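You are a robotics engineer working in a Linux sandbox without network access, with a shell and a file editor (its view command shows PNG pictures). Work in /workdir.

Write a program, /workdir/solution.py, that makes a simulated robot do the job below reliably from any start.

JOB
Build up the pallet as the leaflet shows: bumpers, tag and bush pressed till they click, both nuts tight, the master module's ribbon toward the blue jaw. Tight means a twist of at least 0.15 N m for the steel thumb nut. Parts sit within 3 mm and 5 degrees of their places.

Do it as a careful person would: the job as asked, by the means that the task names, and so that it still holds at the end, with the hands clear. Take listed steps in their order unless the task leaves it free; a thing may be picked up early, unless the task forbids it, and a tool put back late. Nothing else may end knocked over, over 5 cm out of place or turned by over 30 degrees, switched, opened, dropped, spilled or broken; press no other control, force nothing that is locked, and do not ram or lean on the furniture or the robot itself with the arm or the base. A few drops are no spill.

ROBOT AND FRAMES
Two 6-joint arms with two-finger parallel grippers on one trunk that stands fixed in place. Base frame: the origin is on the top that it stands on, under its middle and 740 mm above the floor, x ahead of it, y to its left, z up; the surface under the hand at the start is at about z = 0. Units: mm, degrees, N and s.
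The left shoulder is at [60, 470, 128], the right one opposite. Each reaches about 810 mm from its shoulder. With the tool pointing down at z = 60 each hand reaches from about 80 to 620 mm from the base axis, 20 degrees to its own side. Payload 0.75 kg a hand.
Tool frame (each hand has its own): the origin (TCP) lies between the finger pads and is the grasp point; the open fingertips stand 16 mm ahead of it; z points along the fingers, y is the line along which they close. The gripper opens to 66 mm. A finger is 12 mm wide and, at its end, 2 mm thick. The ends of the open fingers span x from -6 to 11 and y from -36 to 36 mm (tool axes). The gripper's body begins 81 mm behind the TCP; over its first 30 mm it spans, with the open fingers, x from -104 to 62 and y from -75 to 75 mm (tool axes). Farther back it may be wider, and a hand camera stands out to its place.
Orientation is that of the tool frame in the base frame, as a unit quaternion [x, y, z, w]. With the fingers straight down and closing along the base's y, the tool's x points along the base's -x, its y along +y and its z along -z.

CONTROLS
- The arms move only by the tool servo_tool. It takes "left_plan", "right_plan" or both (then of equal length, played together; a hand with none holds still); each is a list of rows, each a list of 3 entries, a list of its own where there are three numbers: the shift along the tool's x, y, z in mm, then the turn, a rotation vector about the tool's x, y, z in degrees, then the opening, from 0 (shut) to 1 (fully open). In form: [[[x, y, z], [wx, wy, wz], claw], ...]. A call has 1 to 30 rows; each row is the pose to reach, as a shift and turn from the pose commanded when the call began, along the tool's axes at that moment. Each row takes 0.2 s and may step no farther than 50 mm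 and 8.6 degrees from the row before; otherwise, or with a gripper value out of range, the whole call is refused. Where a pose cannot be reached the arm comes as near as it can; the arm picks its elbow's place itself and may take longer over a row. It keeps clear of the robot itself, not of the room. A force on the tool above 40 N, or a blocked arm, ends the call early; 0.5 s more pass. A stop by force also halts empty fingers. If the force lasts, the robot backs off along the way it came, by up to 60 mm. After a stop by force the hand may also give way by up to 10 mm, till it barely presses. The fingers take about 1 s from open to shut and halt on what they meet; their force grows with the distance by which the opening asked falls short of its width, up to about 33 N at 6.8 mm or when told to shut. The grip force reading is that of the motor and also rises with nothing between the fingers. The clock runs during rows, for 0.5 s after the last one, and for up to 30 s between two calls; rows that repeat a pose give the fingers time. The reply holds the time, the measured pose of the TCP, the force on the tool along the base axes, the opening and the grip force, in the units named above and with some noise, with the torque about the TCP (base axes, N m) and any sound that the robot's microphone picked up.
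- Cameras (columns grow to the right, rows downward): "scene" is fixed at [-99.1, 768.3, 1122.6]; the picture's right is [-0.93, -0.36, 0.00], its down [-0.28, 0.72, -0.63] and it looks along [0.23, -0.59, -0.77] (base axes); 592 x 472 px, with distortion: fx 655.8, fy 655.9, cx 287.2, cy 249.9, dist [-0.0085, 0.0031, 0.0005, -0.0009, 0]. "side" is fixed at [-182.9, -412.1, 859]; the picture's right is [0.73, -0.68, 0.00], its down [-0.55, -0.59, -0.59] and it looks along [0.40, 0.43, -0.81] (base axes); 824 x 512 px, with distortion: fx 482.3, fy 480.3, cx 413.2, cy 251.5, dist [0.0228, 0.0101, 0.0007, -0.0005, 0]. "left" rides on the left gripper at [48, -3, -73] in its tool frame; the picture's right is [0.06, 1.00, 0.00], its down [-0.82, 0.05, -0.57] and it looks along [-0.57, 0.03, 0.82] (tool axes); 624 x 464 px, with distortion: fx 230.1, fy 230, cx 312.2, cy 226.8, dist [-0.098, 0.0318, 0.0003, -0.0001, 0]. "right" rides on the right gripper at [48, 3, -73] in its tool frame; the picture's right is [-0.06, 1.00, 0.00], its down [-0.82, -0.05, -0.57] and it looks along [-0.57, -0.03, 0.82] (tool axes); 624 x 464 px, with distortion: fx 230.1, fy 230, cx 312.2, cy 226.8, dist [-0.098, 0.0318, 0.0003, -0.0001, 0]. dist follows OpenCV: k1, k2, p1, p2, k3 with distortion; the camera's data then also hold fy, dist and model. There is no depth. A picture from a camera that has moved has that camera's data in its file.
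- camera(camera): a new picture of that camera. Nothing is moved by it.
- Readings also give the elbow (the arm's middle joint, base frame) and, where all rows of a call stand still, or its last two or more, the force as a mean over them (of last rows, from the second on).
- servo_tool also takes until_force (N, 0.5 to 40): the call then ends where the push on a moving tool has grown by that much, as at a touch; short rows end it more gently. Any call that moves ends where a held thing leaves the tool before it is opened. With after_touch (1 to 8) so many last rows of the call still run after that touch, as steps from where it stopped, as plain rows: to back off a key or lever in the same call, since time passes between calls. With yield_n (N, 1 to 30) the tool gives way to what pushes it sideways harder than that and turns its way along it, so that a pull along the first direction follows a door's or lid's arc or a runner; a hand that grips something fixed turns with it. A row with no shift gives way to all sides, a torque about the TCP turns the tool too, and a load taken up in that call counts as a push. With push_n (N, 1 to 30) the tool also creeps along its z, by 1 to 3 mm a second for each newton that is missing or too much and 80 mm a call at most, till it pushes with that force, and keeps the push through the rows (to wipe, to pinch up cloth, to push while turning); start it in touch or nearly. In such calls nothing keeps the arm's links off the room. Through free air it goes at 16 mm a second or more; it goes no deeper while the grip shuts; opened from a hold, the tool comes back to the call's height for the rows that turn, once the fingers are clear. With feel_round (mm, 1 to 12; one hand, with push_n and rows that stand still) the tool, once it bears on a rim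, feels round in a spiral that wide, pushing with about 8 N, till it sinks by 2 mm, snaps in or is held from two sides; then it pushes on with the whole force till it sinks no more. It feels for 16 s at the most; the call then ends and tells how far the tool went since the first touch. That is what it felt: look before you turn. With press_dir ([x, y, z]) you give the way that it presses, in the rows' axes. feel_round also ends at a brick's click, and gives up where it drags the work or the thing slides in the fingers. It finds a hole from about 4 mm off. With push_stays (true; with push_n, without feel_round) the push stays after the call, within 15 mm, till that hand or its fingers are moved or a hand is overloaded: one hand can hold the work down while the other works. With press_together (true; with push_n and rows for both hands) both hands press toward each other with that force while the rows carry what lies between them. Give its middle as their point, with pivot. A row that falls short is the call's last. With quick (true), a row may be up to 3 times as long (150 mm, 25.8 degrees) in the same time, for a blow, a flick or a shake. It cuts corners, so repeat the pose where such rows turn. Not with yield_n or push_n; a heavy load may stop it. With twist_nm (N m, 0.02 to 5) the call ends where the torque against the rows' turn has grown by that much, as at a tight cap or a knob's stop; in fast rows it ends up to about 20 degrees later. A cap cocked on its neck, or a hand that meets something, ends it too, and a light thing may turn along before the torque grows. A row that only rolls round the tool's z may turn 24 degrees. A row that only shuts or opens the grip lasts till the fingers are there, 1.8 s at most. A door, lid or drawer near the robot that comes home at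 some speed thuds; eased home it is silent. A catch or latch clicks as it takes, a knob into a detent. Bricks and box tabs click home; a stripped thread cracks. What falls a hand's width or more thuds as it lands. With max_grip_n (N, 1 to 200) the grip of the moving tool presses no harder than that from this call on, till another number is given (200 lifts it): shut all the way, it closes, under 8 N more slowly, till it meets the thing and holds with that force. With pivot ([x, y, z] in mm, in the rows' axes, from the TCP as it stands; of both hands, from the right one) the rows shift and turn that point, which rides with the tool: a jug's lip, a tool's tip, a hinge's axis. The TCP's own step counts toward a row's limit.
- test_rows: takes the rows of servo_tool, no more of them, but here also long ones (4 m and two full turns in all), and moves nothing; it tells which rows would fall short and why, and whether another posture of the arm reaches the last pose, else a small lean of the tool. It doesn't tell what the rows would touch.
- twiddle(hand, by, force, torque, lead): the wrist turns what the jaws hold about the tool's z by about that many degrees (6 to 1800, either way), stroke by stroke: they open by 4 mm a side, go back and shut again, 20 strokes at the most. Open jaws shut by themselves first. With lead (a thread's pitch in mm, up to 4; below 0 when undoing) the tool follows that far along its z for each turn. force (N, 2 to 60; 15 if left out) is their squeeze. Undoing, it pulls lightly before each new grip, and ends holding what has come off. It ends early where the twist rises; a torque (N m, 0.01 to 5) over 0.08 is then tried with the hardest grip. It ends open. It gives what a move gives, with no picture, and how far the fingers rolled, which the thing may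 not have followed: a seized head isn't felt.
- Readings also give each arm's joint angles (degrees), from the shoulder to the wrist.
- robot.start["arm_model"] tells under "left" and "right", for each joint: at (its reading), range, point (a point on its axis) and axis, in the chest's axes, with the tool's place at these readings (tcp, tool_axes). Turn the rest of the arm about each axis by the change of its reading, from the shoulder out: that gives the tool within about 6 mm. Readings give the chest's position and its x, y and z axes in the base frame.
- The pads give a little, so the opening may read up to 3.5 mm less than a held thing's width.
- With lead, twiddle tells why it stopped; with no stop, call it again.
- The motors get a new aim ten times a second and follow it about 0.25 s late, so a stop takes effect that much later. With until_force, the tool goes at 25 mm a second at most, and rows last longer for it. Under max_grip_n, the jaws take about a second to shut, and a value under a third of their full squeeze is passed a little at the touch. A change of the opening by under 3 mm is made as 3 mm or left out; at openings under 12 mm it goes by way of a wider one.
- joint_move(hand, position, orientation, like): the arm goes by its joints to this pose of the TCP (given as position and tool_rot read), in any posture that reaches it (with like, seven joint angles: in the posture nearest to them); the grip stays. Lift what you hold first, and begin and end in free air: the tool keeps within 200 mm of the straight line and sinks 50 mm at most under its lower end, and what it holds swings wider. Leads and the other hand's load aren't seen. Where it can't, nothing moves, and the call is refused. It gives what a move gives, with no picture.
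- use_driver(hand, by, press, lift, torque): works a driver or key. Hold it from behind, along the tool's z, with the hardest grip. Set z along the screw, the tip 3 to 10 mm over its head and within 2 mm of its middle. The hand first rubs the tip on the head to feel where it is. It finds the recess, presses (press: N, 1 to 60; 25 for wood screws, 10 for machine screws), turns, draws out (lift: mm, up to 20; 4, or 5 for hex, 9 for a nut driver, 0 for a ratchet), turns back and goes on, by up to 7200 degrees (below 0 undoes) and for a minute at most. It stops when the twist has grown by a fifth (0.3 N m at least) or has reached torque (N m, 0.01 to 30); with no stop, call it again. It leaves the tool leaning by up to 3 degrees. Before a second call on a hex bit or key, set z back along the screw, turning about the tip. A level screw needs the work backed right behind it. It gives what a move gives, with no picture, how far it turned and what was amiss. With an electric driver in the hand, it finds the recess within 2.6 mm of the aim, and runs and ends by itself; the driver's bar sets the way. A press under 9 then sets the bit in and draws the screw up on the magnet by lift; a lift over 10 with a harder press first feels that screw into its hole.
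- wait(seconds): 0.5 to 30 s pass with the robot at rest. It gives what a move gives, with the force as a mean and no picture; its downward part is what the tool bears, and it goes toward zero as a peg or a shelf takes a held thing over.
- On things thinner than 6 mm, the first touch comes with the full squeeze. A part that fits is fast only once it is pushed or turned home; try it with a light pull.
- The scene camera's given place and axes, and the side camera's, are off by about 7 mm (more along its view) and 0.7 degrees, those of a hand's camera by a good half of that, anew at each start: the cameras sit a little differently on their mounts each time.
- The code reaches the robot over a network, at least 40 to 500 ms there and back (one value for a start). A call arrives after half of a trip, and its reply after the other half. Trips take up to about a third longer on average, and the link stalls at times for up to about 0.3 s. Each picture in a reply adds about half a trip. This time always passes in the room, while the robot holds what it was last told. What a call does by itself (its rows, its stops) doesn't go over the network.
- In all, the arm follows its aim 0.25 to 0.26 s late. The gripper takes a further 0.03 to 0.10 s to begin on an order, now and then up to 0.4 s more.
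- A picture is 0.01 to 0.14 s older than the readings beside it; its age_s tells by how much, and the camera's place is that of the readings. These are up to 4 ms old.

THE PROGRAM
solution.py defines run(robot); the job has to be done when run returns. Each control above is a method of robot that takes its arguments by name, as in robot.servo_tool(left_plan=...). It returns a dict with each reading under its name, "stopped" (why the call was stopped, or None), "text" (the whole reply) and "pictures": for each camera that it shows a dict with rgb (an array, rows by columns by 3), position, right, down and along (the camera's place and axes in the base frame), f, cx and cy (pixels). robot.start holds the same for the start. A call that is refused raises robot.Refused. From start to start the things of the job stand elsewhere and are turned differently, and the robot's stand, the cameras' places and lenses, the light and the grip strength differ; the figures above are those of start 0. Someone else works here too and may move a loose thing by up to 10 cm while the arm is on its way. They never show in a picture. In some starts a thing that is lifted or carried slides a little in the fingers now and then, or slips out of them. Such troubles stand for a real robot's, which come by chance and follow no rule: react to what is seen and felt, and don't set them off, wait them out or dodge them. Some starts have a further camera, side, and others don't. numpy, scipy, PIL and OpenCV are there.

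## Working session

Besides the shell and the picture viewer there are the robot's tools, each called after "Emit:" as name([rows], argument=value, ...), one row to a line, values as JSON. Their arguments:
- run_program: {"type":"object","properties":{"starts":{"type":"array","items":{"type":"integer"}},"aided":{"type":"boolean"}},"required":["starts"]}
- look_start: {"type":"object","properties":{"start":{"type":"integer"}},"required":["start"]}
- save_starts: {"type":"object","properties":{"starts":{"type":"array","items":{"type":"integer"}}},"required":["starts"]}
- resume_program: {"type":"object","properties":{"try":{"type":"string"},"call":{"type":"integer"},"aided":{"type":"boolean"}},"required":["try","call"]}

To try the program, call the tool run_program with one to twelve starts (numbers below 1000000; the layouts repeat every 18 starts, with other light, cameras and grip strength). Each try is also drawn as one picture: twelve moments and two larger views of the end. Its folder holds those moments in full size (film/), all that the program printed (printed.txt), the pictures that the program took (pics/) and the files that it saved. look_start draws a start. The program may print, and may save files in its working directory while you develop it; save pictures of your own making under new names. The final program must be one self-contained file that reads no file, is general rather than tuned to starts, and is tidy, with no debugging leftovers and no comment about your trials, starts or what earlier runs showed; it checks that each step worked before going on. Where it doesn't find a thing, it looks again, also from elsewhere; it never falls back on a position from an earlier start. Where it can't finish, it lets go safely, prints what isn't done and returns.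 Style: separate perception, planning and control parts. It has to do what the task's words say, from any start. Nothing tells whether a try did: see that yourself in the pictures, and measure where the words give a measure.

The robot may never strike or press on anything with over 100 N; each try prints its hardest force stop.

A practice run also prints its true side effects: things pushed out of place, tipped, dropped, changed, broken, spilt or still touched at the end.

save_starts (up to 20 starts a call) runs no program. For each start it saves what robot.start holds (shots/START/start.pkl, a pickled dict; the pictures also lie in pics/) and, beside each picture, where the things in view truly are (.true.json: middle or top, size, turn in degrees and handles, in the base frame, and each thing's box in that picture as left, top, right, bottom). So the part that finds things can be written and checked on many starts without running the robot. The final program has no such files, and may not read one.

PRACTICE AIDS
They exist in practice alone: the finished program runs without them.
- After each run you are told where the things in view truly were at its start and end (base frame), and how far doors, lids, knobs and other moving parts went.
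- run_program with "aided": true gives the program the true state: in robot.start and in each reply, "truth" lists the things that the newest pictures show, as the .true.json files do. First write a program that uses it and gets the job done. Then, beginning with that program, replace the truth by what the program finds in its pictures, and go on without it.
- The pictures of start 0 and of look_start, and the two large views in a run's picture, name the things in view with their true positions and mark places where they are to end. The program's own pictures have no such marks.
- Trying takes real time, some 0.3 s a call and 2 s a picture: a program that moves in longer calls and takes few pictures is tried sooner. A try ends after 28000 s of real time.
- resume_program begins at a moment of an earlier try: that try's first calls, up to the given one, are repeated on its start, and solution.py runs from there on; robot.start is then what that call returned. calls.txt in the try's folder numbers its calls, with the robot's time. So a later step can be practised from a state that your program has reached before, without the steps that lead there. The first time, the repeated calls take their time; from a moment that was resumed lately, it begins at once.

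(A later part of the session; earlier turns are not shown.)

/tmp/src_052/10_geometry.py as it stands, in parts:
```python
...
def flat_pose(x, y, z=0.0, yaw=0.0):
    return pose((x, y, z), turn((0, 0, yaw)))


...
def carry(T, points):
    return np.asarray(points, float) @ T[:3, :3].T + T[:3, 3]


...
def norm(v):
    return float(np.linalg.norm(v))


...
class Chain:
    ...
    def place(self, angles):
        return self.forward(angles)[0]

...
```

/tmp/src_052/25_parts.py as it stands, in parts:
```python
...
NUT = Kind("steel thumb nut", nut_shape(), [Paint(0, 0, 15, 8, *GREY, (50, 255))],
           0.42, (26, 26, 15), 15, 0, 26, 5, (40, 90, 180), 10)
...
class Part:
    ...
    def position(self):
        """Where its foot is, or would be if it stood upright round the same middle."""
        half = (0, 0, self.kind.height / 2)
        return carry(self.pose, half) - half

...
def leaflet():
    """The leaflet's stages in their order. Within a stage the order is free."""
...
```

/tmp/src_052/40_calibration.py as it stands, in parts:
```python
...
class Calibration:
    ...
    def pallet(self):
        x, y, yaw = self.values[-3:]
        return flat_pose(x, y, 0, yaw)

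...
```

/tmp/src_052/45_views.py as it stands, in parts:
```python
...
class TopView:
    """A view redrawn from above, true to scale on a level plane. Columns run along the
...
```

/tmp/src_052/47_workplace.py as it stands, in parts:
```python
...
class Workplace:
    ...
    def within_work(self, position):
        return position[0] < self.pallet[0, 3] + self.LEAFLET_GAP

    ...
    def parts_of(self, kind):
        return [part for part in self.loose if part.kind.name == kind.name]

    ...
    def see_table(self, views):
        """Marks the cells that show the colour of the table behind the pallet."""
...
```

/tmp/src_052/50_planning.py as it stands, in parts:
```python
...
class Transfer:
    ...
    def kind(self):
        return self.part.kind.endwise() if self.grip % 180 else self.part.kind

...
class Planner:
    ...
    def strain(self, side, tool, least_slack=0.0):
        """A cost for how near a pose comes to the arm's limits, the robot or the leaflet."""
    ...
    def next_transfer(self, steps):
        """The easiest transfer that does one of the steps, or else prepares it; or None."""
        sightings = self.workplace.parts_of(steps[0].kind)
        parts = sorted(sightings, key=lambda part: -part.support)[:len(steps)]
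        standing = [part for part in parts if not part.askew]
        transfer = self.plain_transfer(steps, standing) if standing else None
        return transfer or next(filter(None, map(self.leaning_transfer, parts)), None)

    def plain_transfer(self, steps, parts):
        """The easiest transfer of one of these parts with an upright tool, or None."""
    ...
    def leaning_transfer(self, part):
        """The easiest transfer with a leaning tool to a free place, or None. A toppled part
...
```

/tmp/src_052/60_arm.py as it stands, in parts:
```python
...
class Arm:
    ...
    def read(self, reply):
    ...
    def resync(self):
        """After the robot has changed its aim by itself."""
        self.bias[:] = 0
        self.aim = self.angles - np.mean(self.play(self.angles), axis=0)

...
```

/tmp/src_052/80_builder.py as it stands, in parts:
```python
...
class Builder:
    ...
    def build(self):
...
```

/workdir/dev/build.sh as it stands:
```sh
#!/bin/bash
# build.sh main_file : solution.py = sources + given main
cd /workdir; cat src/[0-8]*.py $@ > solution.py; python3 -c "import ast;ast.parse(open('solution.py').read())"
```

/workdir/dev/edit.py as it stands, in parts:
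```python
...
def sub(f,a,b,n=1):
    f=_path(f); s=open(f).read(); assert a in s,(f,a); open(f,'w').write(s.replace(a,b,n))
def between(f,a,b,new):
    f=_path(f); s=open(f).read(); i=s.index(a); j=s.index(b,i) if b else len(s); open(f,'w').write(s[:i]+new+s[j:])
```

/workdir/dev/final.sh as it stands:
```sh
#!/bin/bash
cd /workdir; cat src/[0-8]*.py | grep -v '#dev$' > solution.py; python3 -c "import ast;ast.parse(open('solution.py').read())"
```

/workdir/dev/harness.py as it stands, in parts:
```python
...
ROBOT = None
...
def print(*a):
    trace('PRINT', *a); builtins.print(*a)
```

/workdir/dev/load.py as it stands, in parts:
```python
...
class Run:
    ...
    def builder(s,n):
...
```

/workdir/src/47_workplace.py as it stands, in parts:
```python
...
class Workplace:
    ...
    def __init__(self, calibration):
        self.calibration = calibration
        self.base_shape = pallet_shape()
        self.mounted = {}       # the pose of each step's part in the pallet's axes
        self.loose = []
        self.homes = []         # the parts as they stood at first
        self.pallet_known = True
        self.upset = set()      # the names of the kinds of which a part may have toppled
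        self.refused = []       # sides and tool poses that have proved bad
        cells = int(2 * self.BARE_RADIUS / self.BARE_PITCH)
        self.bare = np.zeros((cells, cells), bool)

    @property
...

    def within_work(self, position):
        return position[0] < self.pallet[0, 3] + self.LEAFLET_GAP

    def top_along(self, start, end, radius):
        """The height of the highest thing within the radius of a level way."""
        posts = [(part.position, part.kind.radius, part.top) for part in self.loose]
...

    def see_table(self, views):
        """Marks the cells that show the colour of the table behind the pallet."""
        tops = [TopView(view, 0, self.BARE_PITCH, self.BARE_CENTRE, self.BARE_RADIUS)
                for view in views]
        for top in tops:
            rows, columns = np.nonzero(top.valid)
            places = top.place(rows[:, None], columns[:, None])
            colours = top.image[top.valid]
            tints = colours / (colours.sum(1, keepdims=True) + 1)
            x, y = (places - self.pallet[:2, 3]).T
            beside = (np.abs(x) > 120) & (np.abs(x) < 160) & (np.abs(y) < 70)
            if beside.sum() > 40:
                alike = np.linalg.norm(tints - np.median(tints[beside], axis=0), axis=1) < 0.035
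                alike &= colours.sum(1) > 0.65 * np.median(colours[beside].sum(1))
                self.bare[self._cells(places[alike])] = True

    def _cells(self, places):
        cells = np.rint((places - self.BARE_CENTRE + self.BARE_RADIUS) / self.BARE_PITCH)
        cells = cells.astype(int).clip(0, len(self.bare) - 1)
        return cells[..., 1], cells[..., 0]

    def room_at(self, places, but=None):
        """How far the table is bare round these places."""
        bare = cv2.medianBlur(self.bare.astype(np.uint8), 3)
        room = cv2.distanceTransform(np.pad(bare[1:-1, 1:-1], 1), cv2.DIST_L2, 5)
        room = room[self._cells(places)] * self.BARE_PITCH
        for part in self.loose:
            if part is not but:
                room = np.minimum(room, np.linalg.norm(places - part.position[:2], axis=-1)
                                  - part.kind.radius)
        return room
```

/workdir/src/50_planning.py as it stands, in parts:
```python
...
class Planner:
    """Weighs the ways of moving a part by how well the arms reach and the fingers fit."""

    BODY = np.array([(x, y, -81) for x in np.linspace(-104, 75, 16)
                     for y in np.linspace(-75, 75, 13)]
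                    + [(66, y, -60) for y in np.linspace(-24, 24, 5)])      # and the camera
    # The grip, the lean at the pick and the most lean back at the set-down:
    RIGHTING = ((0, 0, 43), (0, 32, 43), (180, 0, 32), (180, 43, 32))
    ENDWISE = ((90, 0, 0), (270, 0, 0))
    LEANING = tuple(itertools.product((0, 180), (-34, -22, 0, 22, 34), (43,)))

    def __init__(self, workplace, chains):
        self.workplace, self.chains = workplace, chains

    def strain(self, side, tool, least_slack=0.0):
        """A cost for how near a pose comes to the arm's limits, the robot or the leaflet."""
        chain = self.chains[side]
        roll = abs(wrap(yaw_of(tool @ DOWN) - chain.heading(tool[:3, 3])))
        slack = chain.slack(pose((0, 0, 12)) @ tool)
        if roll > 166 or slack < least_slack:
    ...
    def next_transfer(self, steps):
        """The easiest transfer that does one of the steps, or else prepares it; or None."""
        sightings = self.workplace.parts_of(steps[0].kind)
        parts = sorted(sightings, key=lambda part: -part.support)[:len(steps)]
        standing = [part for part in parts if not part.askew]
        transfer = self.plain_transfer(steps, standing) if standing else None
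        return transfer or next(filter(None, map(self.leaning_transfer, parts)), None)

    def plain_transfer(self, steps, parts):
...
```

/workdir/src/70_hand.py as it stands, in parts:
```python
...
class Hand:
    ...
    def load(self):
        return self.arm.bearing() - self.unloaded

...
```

```bash
cd /workdir; cp -r src /tmp/src_054; python3 - <<'E'
exec(open('dev/edit.py').read())
sub('47_workplace','''        self.bare = np.zeros((cells, cells), bool)
''','''        self.room = np.zeros((cells, cells))        # how far the table is bare round each cell
''')
sub('47_workplace','''    def within_work(self, position):
        return position[0] < self.pallet[0, 3] + self.LEAFLET_GAP
''','''    def within_work(self, position):
        """Whether what is seen at this place can be a part, and not its picture on the leaflet."""
        return (position[0] < self.pallet[0, 3] + self.LEAFLET_GAP
                or self.room[self._cells(position[:2])] > 12)
''')
between('47_workplace','''    def see_table(self, views):''',None,'''    def see_table(self, views):
        """Finds the cells that show the colour of the table behind the pallet."""
        bare = np.zeros(self.room.shape, np.uint8)
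        for view in views:
            top = TopView(view, 0, self.BARE_PITCH, self.BARE_CENTRE, self.BARE_RADIUS)
            rows, columns = np.nonzero(top.valid)
            places = top.place(rows[:, None], columns[:, None])
            colours = top.image[top.valid]
            tints = colours / (colours.sum(1, keepdims=True) + 1)
            x, y = (places - self.pallet[:2, 3]).T
            beside = (np.abs(x) > 120) & (np.abs(x) < 160) & (np.abs(y) < 70)
            if beside.sum() > 40:
                alike = np.linalg.norm(tints - np.median(tints[beside], axis=0), axis=1) < 0.035
                alike &= colours.sum(1) > 0.65 * np.median(colours[beside].sum(1))
                bare[self._cells(places[alike])] = 1
        bare = np.pad(cv2.medianBlur(bare, 3)[1:-1, 1:-1], 1)
        self.room = cv2.distanceTransform(bare, cv2.DIST_L2, 5) * self.BARE_PITCH

    def _cells(self, places):
        cells = np.rint((places - self.BARE_CENTRE + self.BARE_RADIUS) / self.BARE_PITCH)
        cells = cells.astype(int).clip(0, len(self.room) - 1)
        return cells[..., 1], cells[..., 0]

    def room_at(self, places, but=None):
        """How far the table is bare round these places."""
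        off_pallet = np.abs((places - self.pallet[:2, 3]) @ self.pallet[:2, :2]).max(-1) - 78
        room = np.minimum(self.room[self._cells(places)], off_pallet)
        for part in self.loose:
            if part is not but:
                room = np.minimum(room, np.linalg.norm(places - part.position[:2], axis=-1)
                                  - part.kind.radius)
        return room
''')
sub('50_planning','''        return transfer or next(filter(None, map(self.leaning_transfer, parts)), None)
''','''        if transfer and self.strain(transfer.side, transfer.grasp) > self.CRAMPED:
            return min(transfer, self.leaning_transfer(transfer.part) or transfer,
                       key=lambda option: option.cost)
        return transfer or next(filter(None, map(self.leaning_transfer, parts)), None)
''')
sub('50_planning','''    LEANING = tuple(itertools.product((0, 180), (-34, -22, 0, 22, 34), (43,)))
''','''    LEANING = tuple(itertools.product((0, 180), (-34, -22, 0, 22, 34), (43,)))
    CRAMPED = 100.0     # the strain from which on a leaning pick is weighed against an upright one
''')
E
grep -n "\.bare\b" src/*.py dev/*.py | head; grep -n "def pallet_shape" -A14 src/20_models.py
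cat > /tmp/t.py <<'E'
exec(open('/workdir/dev/load.py').read())
def upgrade(w):
    bare=cv2.medianBlur(w.bare.astype(np.uint8),3)
    w.room=cv2.distanceTransform(np.pad(bare[1:-1,1:-1],1),cv2.DIST_L2,5)*4
R=Run('052_start178')
for l in R.lines:
    if '=====' in l[1] and 'finish' not in l[1]: print(l[1])
for k in sorted(R.states):
    b=R.builder(k+1); w=b.workplace; upgrade(w)
    stage=[s for s in b.stages if not b.done.issuperset(s)][0]; steps=[s for s in stage if s not in b.done]
    nuts=[p for p in w.parts_of(NUT) if abs(p.position[1])<50]
    if steps[0].kind is NUT and nuts and not any(s in w.mounted for s in steps):
        print(k,w.pallet[:2,3],steps)
        for xy in ((358,0),(380,-20),(395,-30),(414,-36),(425,-36),(414,60),(430,-120)):
            nuts[0].pose=flat_pose(*xy,0,0)
            t0=time.time(); pl=b.planner.plain_transfer(steps,nuts); t=b.planner.next_transfer(steps)
            body=carry(t.grasp,b.planner.BODY)
            print(xy,w.within_work(np.r_[xy,0]),w.room[w._cells(np.array(xy))].round(),'plain',pl.side,round(pl.cost),round(b.planner.strain(pl.side,pl.grasp)),'->',t.side,round(t.cost),t.lean,t.step or t.spot[:2,3],'reach',(body[:,0]-0.3*body[:,2]).max().round(),round(time.time()-t0,1))
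        break
E
python3 /tmp/t.py
```

```text
dev/final_043.py:1152:        self.bare = np.zeros((cells, cells), bool)
dev/final_043.py:1382:                self.bare[self._cells(places[alike])] = True
dev/final_043.py:1386:        cells = cells.astype(int).clip(0, len(self.bare) - 1)
dev/final_043.py:1391:        bare = cv2.medianBlur(self.bare.astype(np.uint8), 3)
dev/final_054.py:1198:        self.bare = np.zeros((cells, cells), bool)
dev/final_054.py:1432:                self.bare[self._cells(places[alike])] = True
dev/final_054.py:1436:        cells = cells.astype(int).clip(0, len(self.bare) - 1)
dev/final_054.py:1441:        bare = cv2.medianBlur(self.bare.astype(np.uint8), 3)
40:def pallet_shape():
41-    shape = Shape().block(0, 0, 2, DECK - 0.8, 159.6, 159.6)
42-    for i in (1, -1):
43-        for j in (1, -1):
44-            shape.drum(66 * i, 66 * j, DECK, 22, 4, "").circle(66 * i, 66 * j, 23, 2.9)
45-        shape.drum(58 * i, 0, DECK, 43, 3, "").drum(58 * i, 0, 43, 48.5, 3, "side")
46-        shape.circle(58 * i, 0, 49.3, 2.7)
47-    for x in (17, 35):
48-        shape.drum(x, -58, DECK, 21.5, 2, "").circle(x, -58, 23, 1.15)
49-    shape.drum(-26, -58, DECK, 17.9, 15.3, "top").drum(0, 58, DECK, 17.9, 14.35, "top")
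50-    return shape.circle(-70, -38, DECK + 0.1, 4.5)
41 ===== right corner bumper at (66, 66) [211.3 -363.7 2.3] 8.31
65 ===== right corner bumper at (66, -66) [213.1 -304.3 1.1] 8.80
90 ===== left corner bumper at (-66, 66) [154.9 317.5 3.3] 10.75
122 ===== left corner bumper at (-66, -66) [130.4 264.8 1.9] 14.96
150 ===== right switch target at (26, -58) [281.8 -199.9 3.2] 19.34
178 ===== left data tag at (-26, -58) [105.3 208.6 3.7] 11.75
207 ===== right sleeve bush at (0, 58) [215.4 -243.1 2.2] 9.87
257 ===== right spacer pillar at (-58, 0) [276.5 -365.6 3.2] 8.59
312 ===== left (relay [350.0 0.0]) [214.1 290.3 2.9] 51.14
336 ===== right spacer pillar at (58, 0) [351.0 -1.4 -1.2] 30.44
372 ===== left nest plate at (0, 0) [242.0 200.4 4.1] 12.71
421 ===== right steel thumb nut at (-58, 0) [279.0 -305.6 0.3] 12.59
537 ===== left (relay [350.0 0.0]) [188.5 235.5 5.9] 60.71
547 ===== left (relay [350.0 0.0]) [186.5 239.5 2.6] 60.58
568 ===== right steel thumb nut at (58, 0) [350.9 0.8 -0.7] 34.40
671 ===== right nest insert at (-11.75, 0) [348.2 -216.7 3.5] 30.69
702 ===== right jaw block at (19.25, 0) [346.2 -287.4 4.0] 26.87
727 ===== right master module at (-11.75, 0) [343.6 -354.6 4.5] 19.84
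757 ===== left lens sleeve at (0, 58) [160.0 171.6 2.3] 18.59
568 [224.83 -46.5 ] [<__main__.Step object at 0x7f0f3bfe3070>]
(358, 0) True 48.0 plain right 49 40 -> right 49 0.0 steel thumb nut at (58, 0) reach 401.0 0.1
(380, -20) True 61.0 plain right 91 82 -> right 91 0.0 steel thumb nut at (58, 0) reach 423.0 0.7
(395, -30) True 47.0 plain right 121 112 -> right 28 -34 [ 213.01 -305.41] reach 384.0 3.4
(414, -36) True 32.0 plain right 162 153 -> right 54 -34 [ 213.01 -305.41] reach 403.0 3.3
(425, -36) True 20.0 plain right 186 177 -> right 76 -34 [ 213.01 -305.41] reach 414.0 3.2
(414, 60) True 20.0 plain left 204 150 -> left 44 34 [103.73 212.02] reach 393.0 3.2
(430, -120) True 26.0 plain right 190 181 -> right 85 -34 [ 213.01 -305.41] reach 419.0 2.8
```

```bash
cd /workdir; awk 'length>100 && !/#dev/' src/*.py; dev/build.sh dev/harness.py
```

```text
(no output)
```

Emit:
run_program(starts=[9016,157], aided=true)

```text
start 9016: the program ran to its end; ended at 1428 s after 749 calls; force stops 0; side effects: none; picture: runs/057_start9016/film.png
truly, at the start (base frame, mm): switch target middle [286.0, -202.0, 10.0], turned -2.0 degrees; spacer pillar middle [216.0, 290.0, 14.0], turned -115.0 degrees; spacer pillar middle [282.0, -367.0, 14.0], turned -92.0 degrees; nest plate middle [244.0, 200.0, 13.0], turned -115.0 degrees; nest insert middle [352.0, -218.0, 11.0], turned -92.0 degrees; jaw block middle [351.0, -288.0, 15.0], turned -92.0 degrees; master module middle [349.0, -355.0, 18.0], turned 88.0 degrees; lens sleeve middle [161.0, 172.0, 16.0], turned -115.0 degrees; corner bumper middle [157.0, 317.0, 11.0], turned -115.0 degrees; corner bumper middle [217.0, -365.0, 11.0], turned -92.0 degrees; corner bumper middle [132.0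, 265.0, 11.0], turned -115.0 degrees; corner bumper middle [218.0, -307.0, 11.0], turned -92.0 degrees; steel thumb nut middle [191.0, 236.0, 12.0], turned -115.0 degrees; steel thumb nut middle [283.0, -307.0, 12.0], turned -92.0 degrees; data tag middle [106.0, 208.0, 11.0], turned -115.0 degrees; sleeve bush middle [220.0, -245.0, 11.0], turned -92.0 degrees
truly, at the end (base frame, mm): switch target middle [167.0, -79.0, 20.0], turned -90.0 degrees; spacer pillar middle [224.0, -112.0, 24.0], turned 3.0 degrees; spacer pillar middle [224.0, 3.0, 24.0], turned -93.0 degrees; nest plate middle [224.0, -54.0, 42.0], turned -91.0 degrees; nest insert middle [225.0, -41.0, 49.0], turned -90.0 degrees; jaw block middle [225.0, -72.0, 52.0], turned -90.0 degrees; master module middle [225.0, -41.0, 66.0], turned -90.0 degrees; lens sleeve middle [282.0, -55.0, 29.0], turned -115.0 degrees; corner bumper middle [291.0, 12.0, 21.0], turned -42.0 degrees; corner bumper middle [290.0, -120.0, 21.0], turned -123.0 degrees; corner bumper middle [159.0, 12.0, 21.0], turned -145.0 degrees; corner bumper middle [158.0, -120.0, 21.0], turned -48.0 degrees; steel thumb nut middle [224.0, -112.0, 49.0], turned -4.0 degrees; steel thumb nut middle [225.0, 4.0, 49.0], turned -124.0 degrees; data tag middle [166.0, -28.0, 21.0], turned -115.0 degrees; sleeve bush middle [282.0, -54.0, 21.0], turned -92.0 degrees
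Trying again: the corner bumper isn't where it was seen
The pallet is built up.

start 157: the program ran to its end; ended at 1144 s after 774 calls; force stops 0; side effects: none; picture: runs/057_start157/film.png
truly, at the start (base frame, mm): switch target middle [154.0, -146.0, 10.0], turned 0.0 degrees; spacer pillar middle [240.0, 345.0, 14.0], turned -77.0 degrees; spacer pillar middle [154.0, -311.0, 14.0], turned -90.0 degrees; nest plate middle [317.0, 291.0, 13.0], turned -77.0 degrees; nest insert middle [221.0, -160.0, 11.0], turned -90.0 degrees; jaw block middle [221.0, -230.0, 15.0], turned -90.0 degrees; master module middle [221.0, -297.0, 18.0], turned 90.0 degrees; lens sleeve middle [269.0, 219.0, 16.0], turned -77.0 degrees; corner bumper middle [177.0, 331.0, 11.0], turned -77.0 degrees; corner bumper middle [89.0, -311.0, 11.0], turned -90.0 degrees; corner bumper middle [189.0, 275.0, 11.0], turned -77.0 degrees; corner bumper middle [89.0, -253.0, 11.0], turned -90.0 degrees; steel thumb nut middle [253.0, 287.0, 12.0], turned -77.0 degrees; steel thumb nut middle [154.0, -251.0, 12.0], turned -90.0 degrees; data tag middle [203.0, 214.0, 11.0], turned -77.0 degrees; sleeve bush middle [89.0, -191.0, 11.0], turned -90.0 degrees
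truly, at the end (base frame, mm): switch target middle [164.0, -26.0, 20.0], turned -91.0 degrees; spacer pillar middle [222.0, 57.0, 24.0], turned -79.0 degrees; nest plate middle [223.0, 0.0, 42.0], turned -90.0 degrees; nest insert middle [223.0, 13.0, 49.0], turned -90.0 degrees; jaw block middle [222.0, -19.0, 52.0], turned -90.0 degrees; master module middle [224.0, 13.0, 66.0], turned -90.0 degrees; lens sleeve middle [280.0, -1.0, 29.0], turned -77.0 degrees; corner bumper middle [287.0, -67.0, 21.0], turned -33.0 degrees; corner bumper middle [156.0, 66.0, 21.0], turned -47.0 degrees; corner bumper middle [288.0, 65.0, 21.0], turned -78.0 degrees; corner bumper middle [155.0, -66.0, 21.0], turned -91.0 degrees; steel thumb nut middle [222.0, 57.0, 49.0], turned -71.0 degrees; steel thumb nut middle [222.0, -59.0, 49.0], turned -115.0 degrees; data tag middle [164.0, 26.0, 21.0], turned -94.0 degrees; sleeve bush middle [280.0, -1.0, 21.0], turned -92.0 degrees; white kit tray middle [264.0, 264.0, 4.0], turned -77.0 degrees
Trying again: the steel thumb nut isn't where it was seen
The pallet is built up.
```

```bash
cd /workdir; cat dev/resume.py; cat src/60_arm.py; grep -n "=====\|STATE\|PRINT" runs/057_start9016/trace.txt | tail -32
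```

```text
import sys,pickle,base64,subprocess
d,n=sys.argv[1],int(sys.argv[2]); S=pickle.load(open(f'/workdir/runs/{d}/states.pkl','rb'))
open('/tmp/resume_part.py','w').write('\nRESUME=(%d,%r)\n'%(n,base64.b64encode(S[n]).decode()))
subprocess.run(['/workdir/dev/build.sh','dev/harness.py','/tmp/resume_part.py']+sys.argv[3:])


# ======================================================================================
# Control: one arm
# ======================================================================================

class Arm:
    """Moves the tool to true poses. Each joint trails its aim by an amount that depends on
    the way it last went, so the aim is set joint by joint, with that play taken up."""

    ROW_MM, ROW_DEG = 46.0, 8.0

    def __init__(self, robot, side, chain, calibration, sounds):
        self.robot, self.side, self.chain, self.calibration = robot, side, chain, calibration
        self.sounds = sounds        # all that the robot has heard
        self.opening = FULL_OPENING
        self.read(robot.start)
        self.aim = self.angles.copy()
        self.bias = np.zeros(6)

    # ---- readings

    def read(self, reply):
        side = self.side
        self.reply = reply
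        told = np.array(reply[side + "_joint angles"], float)[Chain.JOINTS]
        T, J = self.chain.forward(told)
        rotation = Rotation.from_quat(reply[side + "_tool_rot"]).as_matrix()
        miss = np.r_[reply[side + "_position"] - T[:3, 3], turn_vector(rotation @ T[:3, :3].T)]
        weight = np.array([1, 1, 1, 1.5, 1.5, 1.5])[:, None]
        self.angles = told + np.linalg.solve(J.T @ (weight * J) + 2 * np.eye(6),
                                             (weight * J).T @ miss)
        self.width = float(reply[side + "_gripper_width"])
        self.force = np.array(reply[side + "_wrist_force"], float)
        self.torque = np.array(reply[side + "_torque"], float)
        return reply

    def listen(self, reply):
        if reply.get("heard"):
            self.sounds.append(str(reply["heard"]))

    def view_in(self, reply):
        return View(Picture(reply["pictures"][self.side]), self.calibration, self.side,
                    self.angles, self.width)

    def look(self):
        reply = self.robot.camera(camera=self.side)
        self.robot.note(angles=self.angles, width=self.width, side=self.side, cal=self.calibration.values.copy())  #dev
        self.listen(reply)
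        return self.view_in(reply)

    @property
    def tool(self):
        return self.calibration.tool(self.side, self.angles)

    def angles_for(self, goal, near):
        """The readings at which the tool is truly at the goal."""
        offsets = self.calibration.offsets(self.side, near)
        true = self.chain.solve(goal, near + offsets)
        return true - self.calibration.offsets(self.side, true - offsets)

    # ---- the joints' play

    def play(self, angles):
        """How far each joint stands from its aim when it rises, and when it falls."""
        shoulder, elbow = -self.chain.forward(angles)[1][2, 1:3] / RAD / 300
        rising = np.array([-0.18, 0.12 * shoulder - 0.15, -0.1, -0.18, -0.3, -0.25])
        falling = np.array([0.15, 1.58 * shoulder + 0.1, 0.9 * elbow, 0.2, 0.25, 0.2])
        return rising + self.bias, falling + self.bias

    def learn_play(self, before):
        rising, falling = self.play(self.angles)
        lag, went = self.angles - self.aim, self.angles - before
        edge = np.where(went > 0, rising, falling)
        moved = np.abs(went) > (0.1, 0.25, 0.25, 0.4, 0.4, 0.4)
        self.bias += 0.7 * np.where(moved, lag - edge, lag - np.clip(lag, rising, falling))

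    def resync(self):
        """After the robot has changed its aim by itself."""
        self.bias[:] = 0
        self.aim = self.angles - np.mean(self.play(self.angles), axis=0)

    # ---- moving

    def servo(self, twists, aim, **options):
        """Plays rows that end at the given joint aim; tells whether nothing stopped them."""
        claw = float(np.clip(self.opening / FULL_OPENING, 0, 1))
        rows = [[t[:3].tolist(), t[3:].tolist(), claw] for t in twists]
        reply = self.read(self.robot.servo_tool(**{self.side + "_plan": rows}, **options))
        self.aim = aim
        self.listen(reply)
        if reply["stopped"] or any("out of reach" in key for key in reply):
            self.resync()
            return False
        return True

    def send(self, aims):
        """Plays a list of joint aims as rows."""
        steps, last = [], self.aim
        for aim in aims:
            step = twist_between(self.chain.place(last), self.chain.place(aim))
            count = int(max(norm(step[:3]) / self.ROW_MM, norm(step[3:]) / self.ROW_DEG)) + 1
            steps += [last + (aim - last) * (k + 1) / count for k in range(count)]
            last = aim
        for first in range(0, len(steps), 30):
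            origin = self.chain.place(self.aim)
            twists = [twist_between(origin, self.chain.place(aim))
                      for aim in steps[first:first + 30]]
            if not self.servo(twists, steps[first:first + 30][-1]):
                return False
        return True

    def aims_along(self, path, ignore):
        """Aims that lead the joints through a list of readings; the first takes up play."""
        aims, here, aim = [], self.angles, self.aim
        for angles in path:
            change = angles - here
            going = np.abs(change) > ignore
            lag = np.where(change > 0, *self.play(angles))
            if not aims:
                aims.append(np.where(going, here - lag, aim))
            here = np.where(going, angles, here)
            aim = np.where(going, angles - lag, aim)
            aims.append(aim)
        return aims

    def path_to(self, goals, speed):
        """Readings along straight lines through the goals, with the wrist kept in range."""
        path, start, angles = [], self.tool, self.angles
        for goal in goals:
            ends = []
            for T in (start, goal):
                yaw = yaw_of(T @ DOWN)
                lean = turn_vector(T[:3, :3] @ hand_pose((0, 0, 0), yaw)[:3, :3].T)
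                ends.append(np.r_[T[:3, 3], lean, wrap(yaw - self.chain.heading(T[:3, 3]))])
            change = twist_between(start, goal)
            count = int(max(norm(change[:3]) / speed, norm(change[3:]) / 6.0,
                            abs(ends[1][6] - ends[0][6]) / 7.0)) + 1
            for k in range(count):
                mix = ends[0] + (ends[1] - ends[0]) * (k + 1) / count
                T = hand_pose(mix[:3], mix[6] + self.chain.heading(mix[:3]))
                angles = self.angles_for(pose(mix[:3], turn(mix[3:6]) @ T[:3, :3]), angles)
                path.append(angles)
            start = goal
        return path

    def move(self, *goals, speed=30.0, opening=None, rest=1):
        """Goes through the goals in free air; tells whether nothing stopped the arm."""
        if opening is not None:
            self.opening = opening
        path = self.path_to(goals, speed)
        before = path[-2] if len(path) > 1 else self.angles
        aims = self.aims_along(path, (0.02, 0.04, 0.04, 0.1, 0.1, 0.1))
        done = self.send(aims + aims[-1:] * rest)
        if done:
            self.learn_play(before)
        return done

    def nudge(self, shift, spin=0.0):
        """Adds a small shift and turn about the upright, both in base axes, to the aim."""
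        J = self.chain.forward(self.angles + self.calibration.offsets(self.side, self.angles))[1]
        change = np.linalg.solve(J, np.r_[shift, 0, 0, spin])
        aim = self.aim + change
        reversed_aim = self.angles + change - np.where(change > 0, *self.play(self.angles))
        if np.sign(change[0]) * (reversed_aim[0] - aim[0]) > 0 and abs(change[0]) > 0.06:
            aim[0] = reversed_aim[0]
        return self.send([aim])

    @property
    def rolled(self):
        """How far the wrist is rolled about the tool's z, which points down."""
        return self.chain.roll_sign * self.angles[5]

    def roll(self, by, pace=22.0, **options):
        shares = np.linspace(0, 1, int(abs(by) / pace) + 2)[1:]
        return self.servo(np.outer(shares, (0, 0, 0, 0, 0, by)),
                          self.aim + (0, 0, 0, 0, 0, self.chain.roll_sign * by), **options)

    def set_opening(self, opening):
        self.opening = opening
        return self.send([self.aim])

    def bearing(self):
        """The upward force on the tool, as the shoulder's torque tells it."""
        wrist = carry(self.tool, self.chain.wrist) - self.chain.shoulder
        outward = wrist[:2] / norm(wrist[:2])
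        return self.force[2] - self.force[:2] @ outward * wrist[2] / norm(wrist[:2])
150:213 ===== right finish data tag at (-26, -58)
159:227 STATE
160:227 ===== right sleeve bush at (0, 58) [216.0 -242.8 2.8] 9.62
183:257 STATE
184:257 ===== right finish sleeve bush at (0, 58)
197:271 STATE
198:271 ===== right spacer pillar at (-58, 0) [277.0 -365.8 3.6] 8.81
230:307 STATE
231:307 ===== left (relay [350.0 0.0]) [214.7 289.0 3.4] 46.91
246:330 STATE
247:330 ===== right spacer pillar at (58, 0) [351.0 -1.0 -0.8] 28.16
275:366 STATE
276:366 ===== left nest plate at (0, 0) [242.5 198.8 4.8] 12.03
309:405 STATE
310:405 ===== right steel thumb nut at (-58, 0) [279.7 -305.7 0.2] 12.40
336:439 STATE
337:439 ===== right finish steel thumb nut at (-58, 0)
377:513 STATE
378:513 ===== left (relay [350.0 0.0]) [188.8 234.0 7.0] 58.75
392:535 STATE
393:535 ===== right steel thumb nut at (58, 0) [349.9 0.9 -0.4] 31.23
418:573 STATE
419:573 ===== right finish steel thumb nut at (58, 0)
450:637 STATE
451:637 ===== right nest insert at (-11.75, 0) [348.8 -216.5 4.0] 34.06
473:662 STATE
474:662 ===== right jaw block at (19.25, 0) [347.5 -287.6 3.4] 32.64
499:690 STATE
500:690 ===== right master module at (-11.75, 0) [344.0 -354.8 5.0] 21.81
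524:719 STATE
525:719 ===== left lens sleeve at (0, 58) [160.3 170.4 3.8] 18.48
550:749 PRINT The pallet is built up.
```

```bash
cd /workdir; python3 - <<'E'
import glob,json,os
calls=[l.split() for l in open('runs/056_start9016/calls.txt')]
cams=[int(c[0]) for c in calls if c[-1]=='camera']
fs=sorted([f for f in glob.glob('runs/056_start9016/pics/*.json') if not os.path.basename(f).startswith('000_')],key=lambda f:int(os.path.basename(f).split('_')[0]))
print(len(cams),len(fs),calls[:3])
for n,f in zip(cams,fs):
    if 520<n<610: print(n,os.path.basename(f),json.load(open(f))['position'])
E
```

```text
189 189 [['1', '3.5', 's', 'servo_tool'], ['2', '7.3', 's', 'servo_tool'], ['3', '7.8', 's', 'camera']]
530 584_right.json [392.4, 4.4, 154.9]
533 587_right.json [297.1, 8.9, 205.7]
535 590_right.json [331.1, 51.4, 210.9]
538 593_left.json [276.3, 289.7, 226.2]
540 595_left.json [170.2, 292.0, 224.4]
542 597_left.json [160.5, 292.3, 234.8]
544 599_left.json [271.1, 139.1, 224.1]
546 601_left.json [167.1, 140.1, 224.5]
548 603_left.json [157.9, 140.3, 232.0]
550 605_left.json [279.8, 448.8, 223.3]
552 607_left.json [169.4, 447.4, 225.0]
554 609_left.json [161.9, 446.9, 235.5]
556 611_left.json [260.2, -18.4, 222.8]
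558 613_left.json [161.5, -10.7, 225.0]
560 615_left.json [153.8, -9.2, 231.1]
563 618_right.json [274.0, -145.3, 218.3]
565 621_right.json [169.7, -148.8, 217.7]
567 623_right.json [154.8, -145.8, 224.4]
569 625_right.json [277.4, -292.3, 215.4]
571 627_right.json [172.2, -299.6, 222.2]
573 629_right.json [160.1, -298.7, 229.4]
575 631_right.json [282.0, -446.7, 223.5]
577 633_right.json [173.9, -450.7, 215.4]
579 635_right.json [162.5, -452.9, 232.2]
582 638_left.json [283.0, 268.9, 184.3]
584 640_left.json [175.6, 272.6, 183.7]
586 642_left.json [165.7, 272.2, 194.7]
588 644_left.json [279.5, 120.4, 184.1]
590 646_left.json [174.8, 119.5, 184.6]
592 648_left.json [162.5, 119.2, 191.2]
594 650_left.json [285.1, 426.8, 182.5]
596 652_left.json [179.2, 428.9, 182.9]
598 654_left.json [168.1, 426.1, 195.6]
600 657_left.json [274.6, -34.4, 185.3]
602 659_left.json [164.9, -30.2, 186.1]
604 661_left.json [160.5, -29.5, 191.5]
607 664_right.json [274.1, -168.1, 179.5]
609 666_right.json [173.7, -167.0, 177.4]
```

```bash
cd /workdir; cat > /tmp/exp.py <<'E'
def experiment(b):
    for h in b.hands.values():
        h.arm.read(ROBOT.start); h.arm.resync(); h.arm.opening = h.arm.width
    b.out = {"right"}
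    b.build()
E
python3 dev/resume.py 057_start9016 535 /tmp/exp.py
```

```text
(no output)
```

Emit:
resume_program(try="056_start9016", call=529, aided=true)

```text
start 9016: the program ran to its end; ended at 1447 s after 229 calls; force stops 0; side effects: none; picture: runs/058_start9016/film.png
truly, at the start (base frame, mm): switch target middle [286.0, -202.0, 10.0], turned -2.0 degrees; spacer pillar middle [216.0, 290.0, 14.0], turned -115.0 degrees; spacer pillar middle [282.0, -367.0, 14.0], turned -92.0 degrees; nest plate middle [244.0, 200.0, 13.0], turned -115.0 degrees; nest insert middle [352.0, -218.0, 11.0], turned -92.0 degrees; jaw block middle [351.0, -288.0, 15.0], turned -92.0 degrees; master module middle [349.0, -355.0, 18.0], turned 88.0 degrees; lens sleeve middle [161.0, 172.0, 16.0], turned -115.0 degrees; corner bumper middle [157.0, 317.0, 11.0], turned -115.0 degrees; corner bumper middle [217.0, -365.0, 11.0], turned -92.0 degrees; corner bumper middle [132.0, 265.0, 11.0], turned -115.0 degrees; corner bumper middle [218.0, -307.0, 11.0], turned -92.0 degrees; steel thumb nut middle [191.0, 236.0, 12.0], turned -115.0 degrees; steel thumb nut middle [283.0, -307.0, 12.0], turned -92.0 degrees; data tag middle [106.0, 208.0, 11.0], turned -115.0 degrees; sleeve bush middle [220.0, -245.0, 11.0], turned -92.0 degrees
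truly, at the end (base frame, mm): switch target middle [164.0, -77.0, 20.0], turned -91.0 degrees; spacer pillar middle [221.0, -111.0, 24.0], turned 2.0 degrees; spacer pillar middle [224.0, 5.0, 24.0], turned -92.0 degrees; nest plate middle [223.0, -53.0, 42.0], turned -92.0 degrees; nest insert middle [223.0, -40.0, 49.0], turned -91.0 degrees; jaw block middle [222.0, -72.0, 52.0], turned -92.0 degrees; master module middle [223.0, -40.0, 66.0], turned -91.0 degrees; lens sleeve middle [280.0, -55.0, 29.0], turned -116.0 degrees; corner bumper middle [290.0, 12.0, 21.0], turned -41.0 degrees; corner bumper middle [287.0, -120.0, 21.0], turned -123.0 degrees; corner bumper middle [158.0, 15.0, 21.0], turned -145.0 degrees; corner bumper middle [155.0, -117.0, 21.0], turned -63.0 degrees; steel thumb nut middle [221.0, -111.0, 49.0], turned -20.0 degrees; steel thumb nut middle [224.0, 5.0, 49.0], turned -120.0 degrees; data tag middle [165.0, -26.0, 21.0], turned -117.0 degrees; sleeve bush middle [280.0, -54.0, 21.0], turned -93.0 degrees
Trying again: the steel thumb nut isn't where it was seen
done 16
```

```bash
cd /workdir; dev/final.sh; cp solution.py dev/final_059.py; md5sum solution.py; head -60 runs/058_start9016/trace.txt | cut -c1-180
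```

```text
392e5dc0734f63cec9806ba1dfc239df  solution.py
535 STATE
535 ===== right steel thumb nut at (58, 0) [349.9 0.9 -0.4] 31.23
537 again steel thumb nut 0.01 87 [10.7 -14.2 1.6 0.3 0.3 0.0]
537 PRINT Trying again: the steel thumb nut isn't where it was seen
537 STATE
540 found ((mb nut 0.63))
540 STATE
540 ===== right (relay [216.6 -243.8]) [412.6 -35.1 2.9] 45.51
544 again steel thumb nut 0.68 84 [2.0 -0.4 -2.4 0.9 0.1 0.0]
546 again steel thumb nut 0.69 100 [-0.1 -0.1 -0.2 0.5 -0.4 0.0]
547   low [-2.6 0.8 2.4 -0.0] 0.00 -21.86 
548   low [0.3 0.0 0.3 -0.0] -0.45 -21.53 
549 closed 24.60 [1.0 -0.3 -0.4 0.1 0.3 0.1]
554 held (0.77 0.79) 88 [-0.9 0.0 -1.5 0.0 0.0 0.0]
555   low [1.7 -1.0 5.6 -0.4] 0.00 -5.52 
556   low [0.2 0.4 2.3 0.1] 1.19 -6.30 
557   low [-0.1 0.3 0.0 0.1] 0.47 -6.00 
557   low [-0.1 0.3 18.0 0.1] 0.47 -6.00 
558   low [-1.0 -0.6 15.5 0.2] 1.38 -6.16 
559   low [-1.1 0.0 14.5 0.2] 9.77 -5.38 
562 STATE
562 ===== right steel thumb nut at (58, 0) [215.5 -243.8 3.2] 10.22
566 again steel thumb nut 0.63 84 [0.2 -0.3 0.6 -0.8 1.1 -0.0]
568 again steel thumb nut 0.51 119 [-0.5 0.1 0.2 -0.2 1.3 -0.0]
569   low [-0.0 0.3 1.7 0.2] 0.00 -5.80 
570   low [-0.0 0.1 -0.5 0.2] 0.09 -5.65 
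571 closed 24.30 [-0.6 -0.3 0.4 -0.2 -0.0 -0.1]
575 held (0.45 0.45) 130 [-0.9 -0.2 0.8 -0.6 1.1 -0.0]
578 still 0.45 0.45
578   low [0.3 -1.7 9.4 0.3] 0.00 -11.76 
579   low [-0.0 -0.5 6.7 0.4] -0.40 -12.01 
580   low [-0.6 -0.9 5.0 -0.0] 4.26 -11.27 
581   low [-0.6 -0.7 4.9 -0.0] 7.70 -10.00 
582   low [-0.5 -0.6 4.9 -0.0] 8.17 -10.37 
583   low [-0.5 -0.4 4.8 -0.0] 6.49 -10.99 
583 felt [-0.0 0.2 0.4]
588 still 0.48 0.45
588   low [0.1 0.3 6.9 -0.1] 0.00 -11.75 
589   low [-0.4 -0.3 4.8 -0.1] -0.88 -11.35 
590   low [-0.5 -0.6 2.0 -0.1] 5.63 -11.63 
591   low [-0.5 -0.6 2.0 -0.0] 6.05 -10.97 
592   low [-0.5 -0.6 2.0 0.0] 6.21 -10.50 
592 seated mb nut [-0.5 -0.6 2.0]
593 rolled [-0.7 -0.4 2.0]
596 at seat ((0.58 104 [-0.4 0.2 6.1 1.4 -0.3 0.0]) (0.57 107 [-0.5 0.8 6.1 5.3 0.5 -0.0]))
596 TRUTH [1.1 -1.9] (48.00 63.00) 0 -13.00
596 STATE
596 ===== right finish steel thumb nut at (58, 0)
600   centre [0.2 0.0 0.3]
602 stroke False 318.52 0.00 24.80 4.92 [-0.1 0.5 0.0]
606   centre [0.7 0.1 2.9]
607   centre [0.0 1.0 3.3]
608   centre [0.7 2.6 3.3]
609   centre [-0.5 0.3 -1.0]
611 stroke False 319.48 0.00 24.00 4.03 [-0.6 -0.5 -0.8]
615   centre [-0.6 0.0 0.5]
617 stroke False 319.43 0.00 24.60 3.14 [-0.2 0.5 -0.1]
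621   centre [0.6 0.6 0.7]
623 stroke False 319.23 0.00 24.60 2.25 [-0.7 -0.5 1.1]
627   centre [0.1 0.1 -1.2]
```

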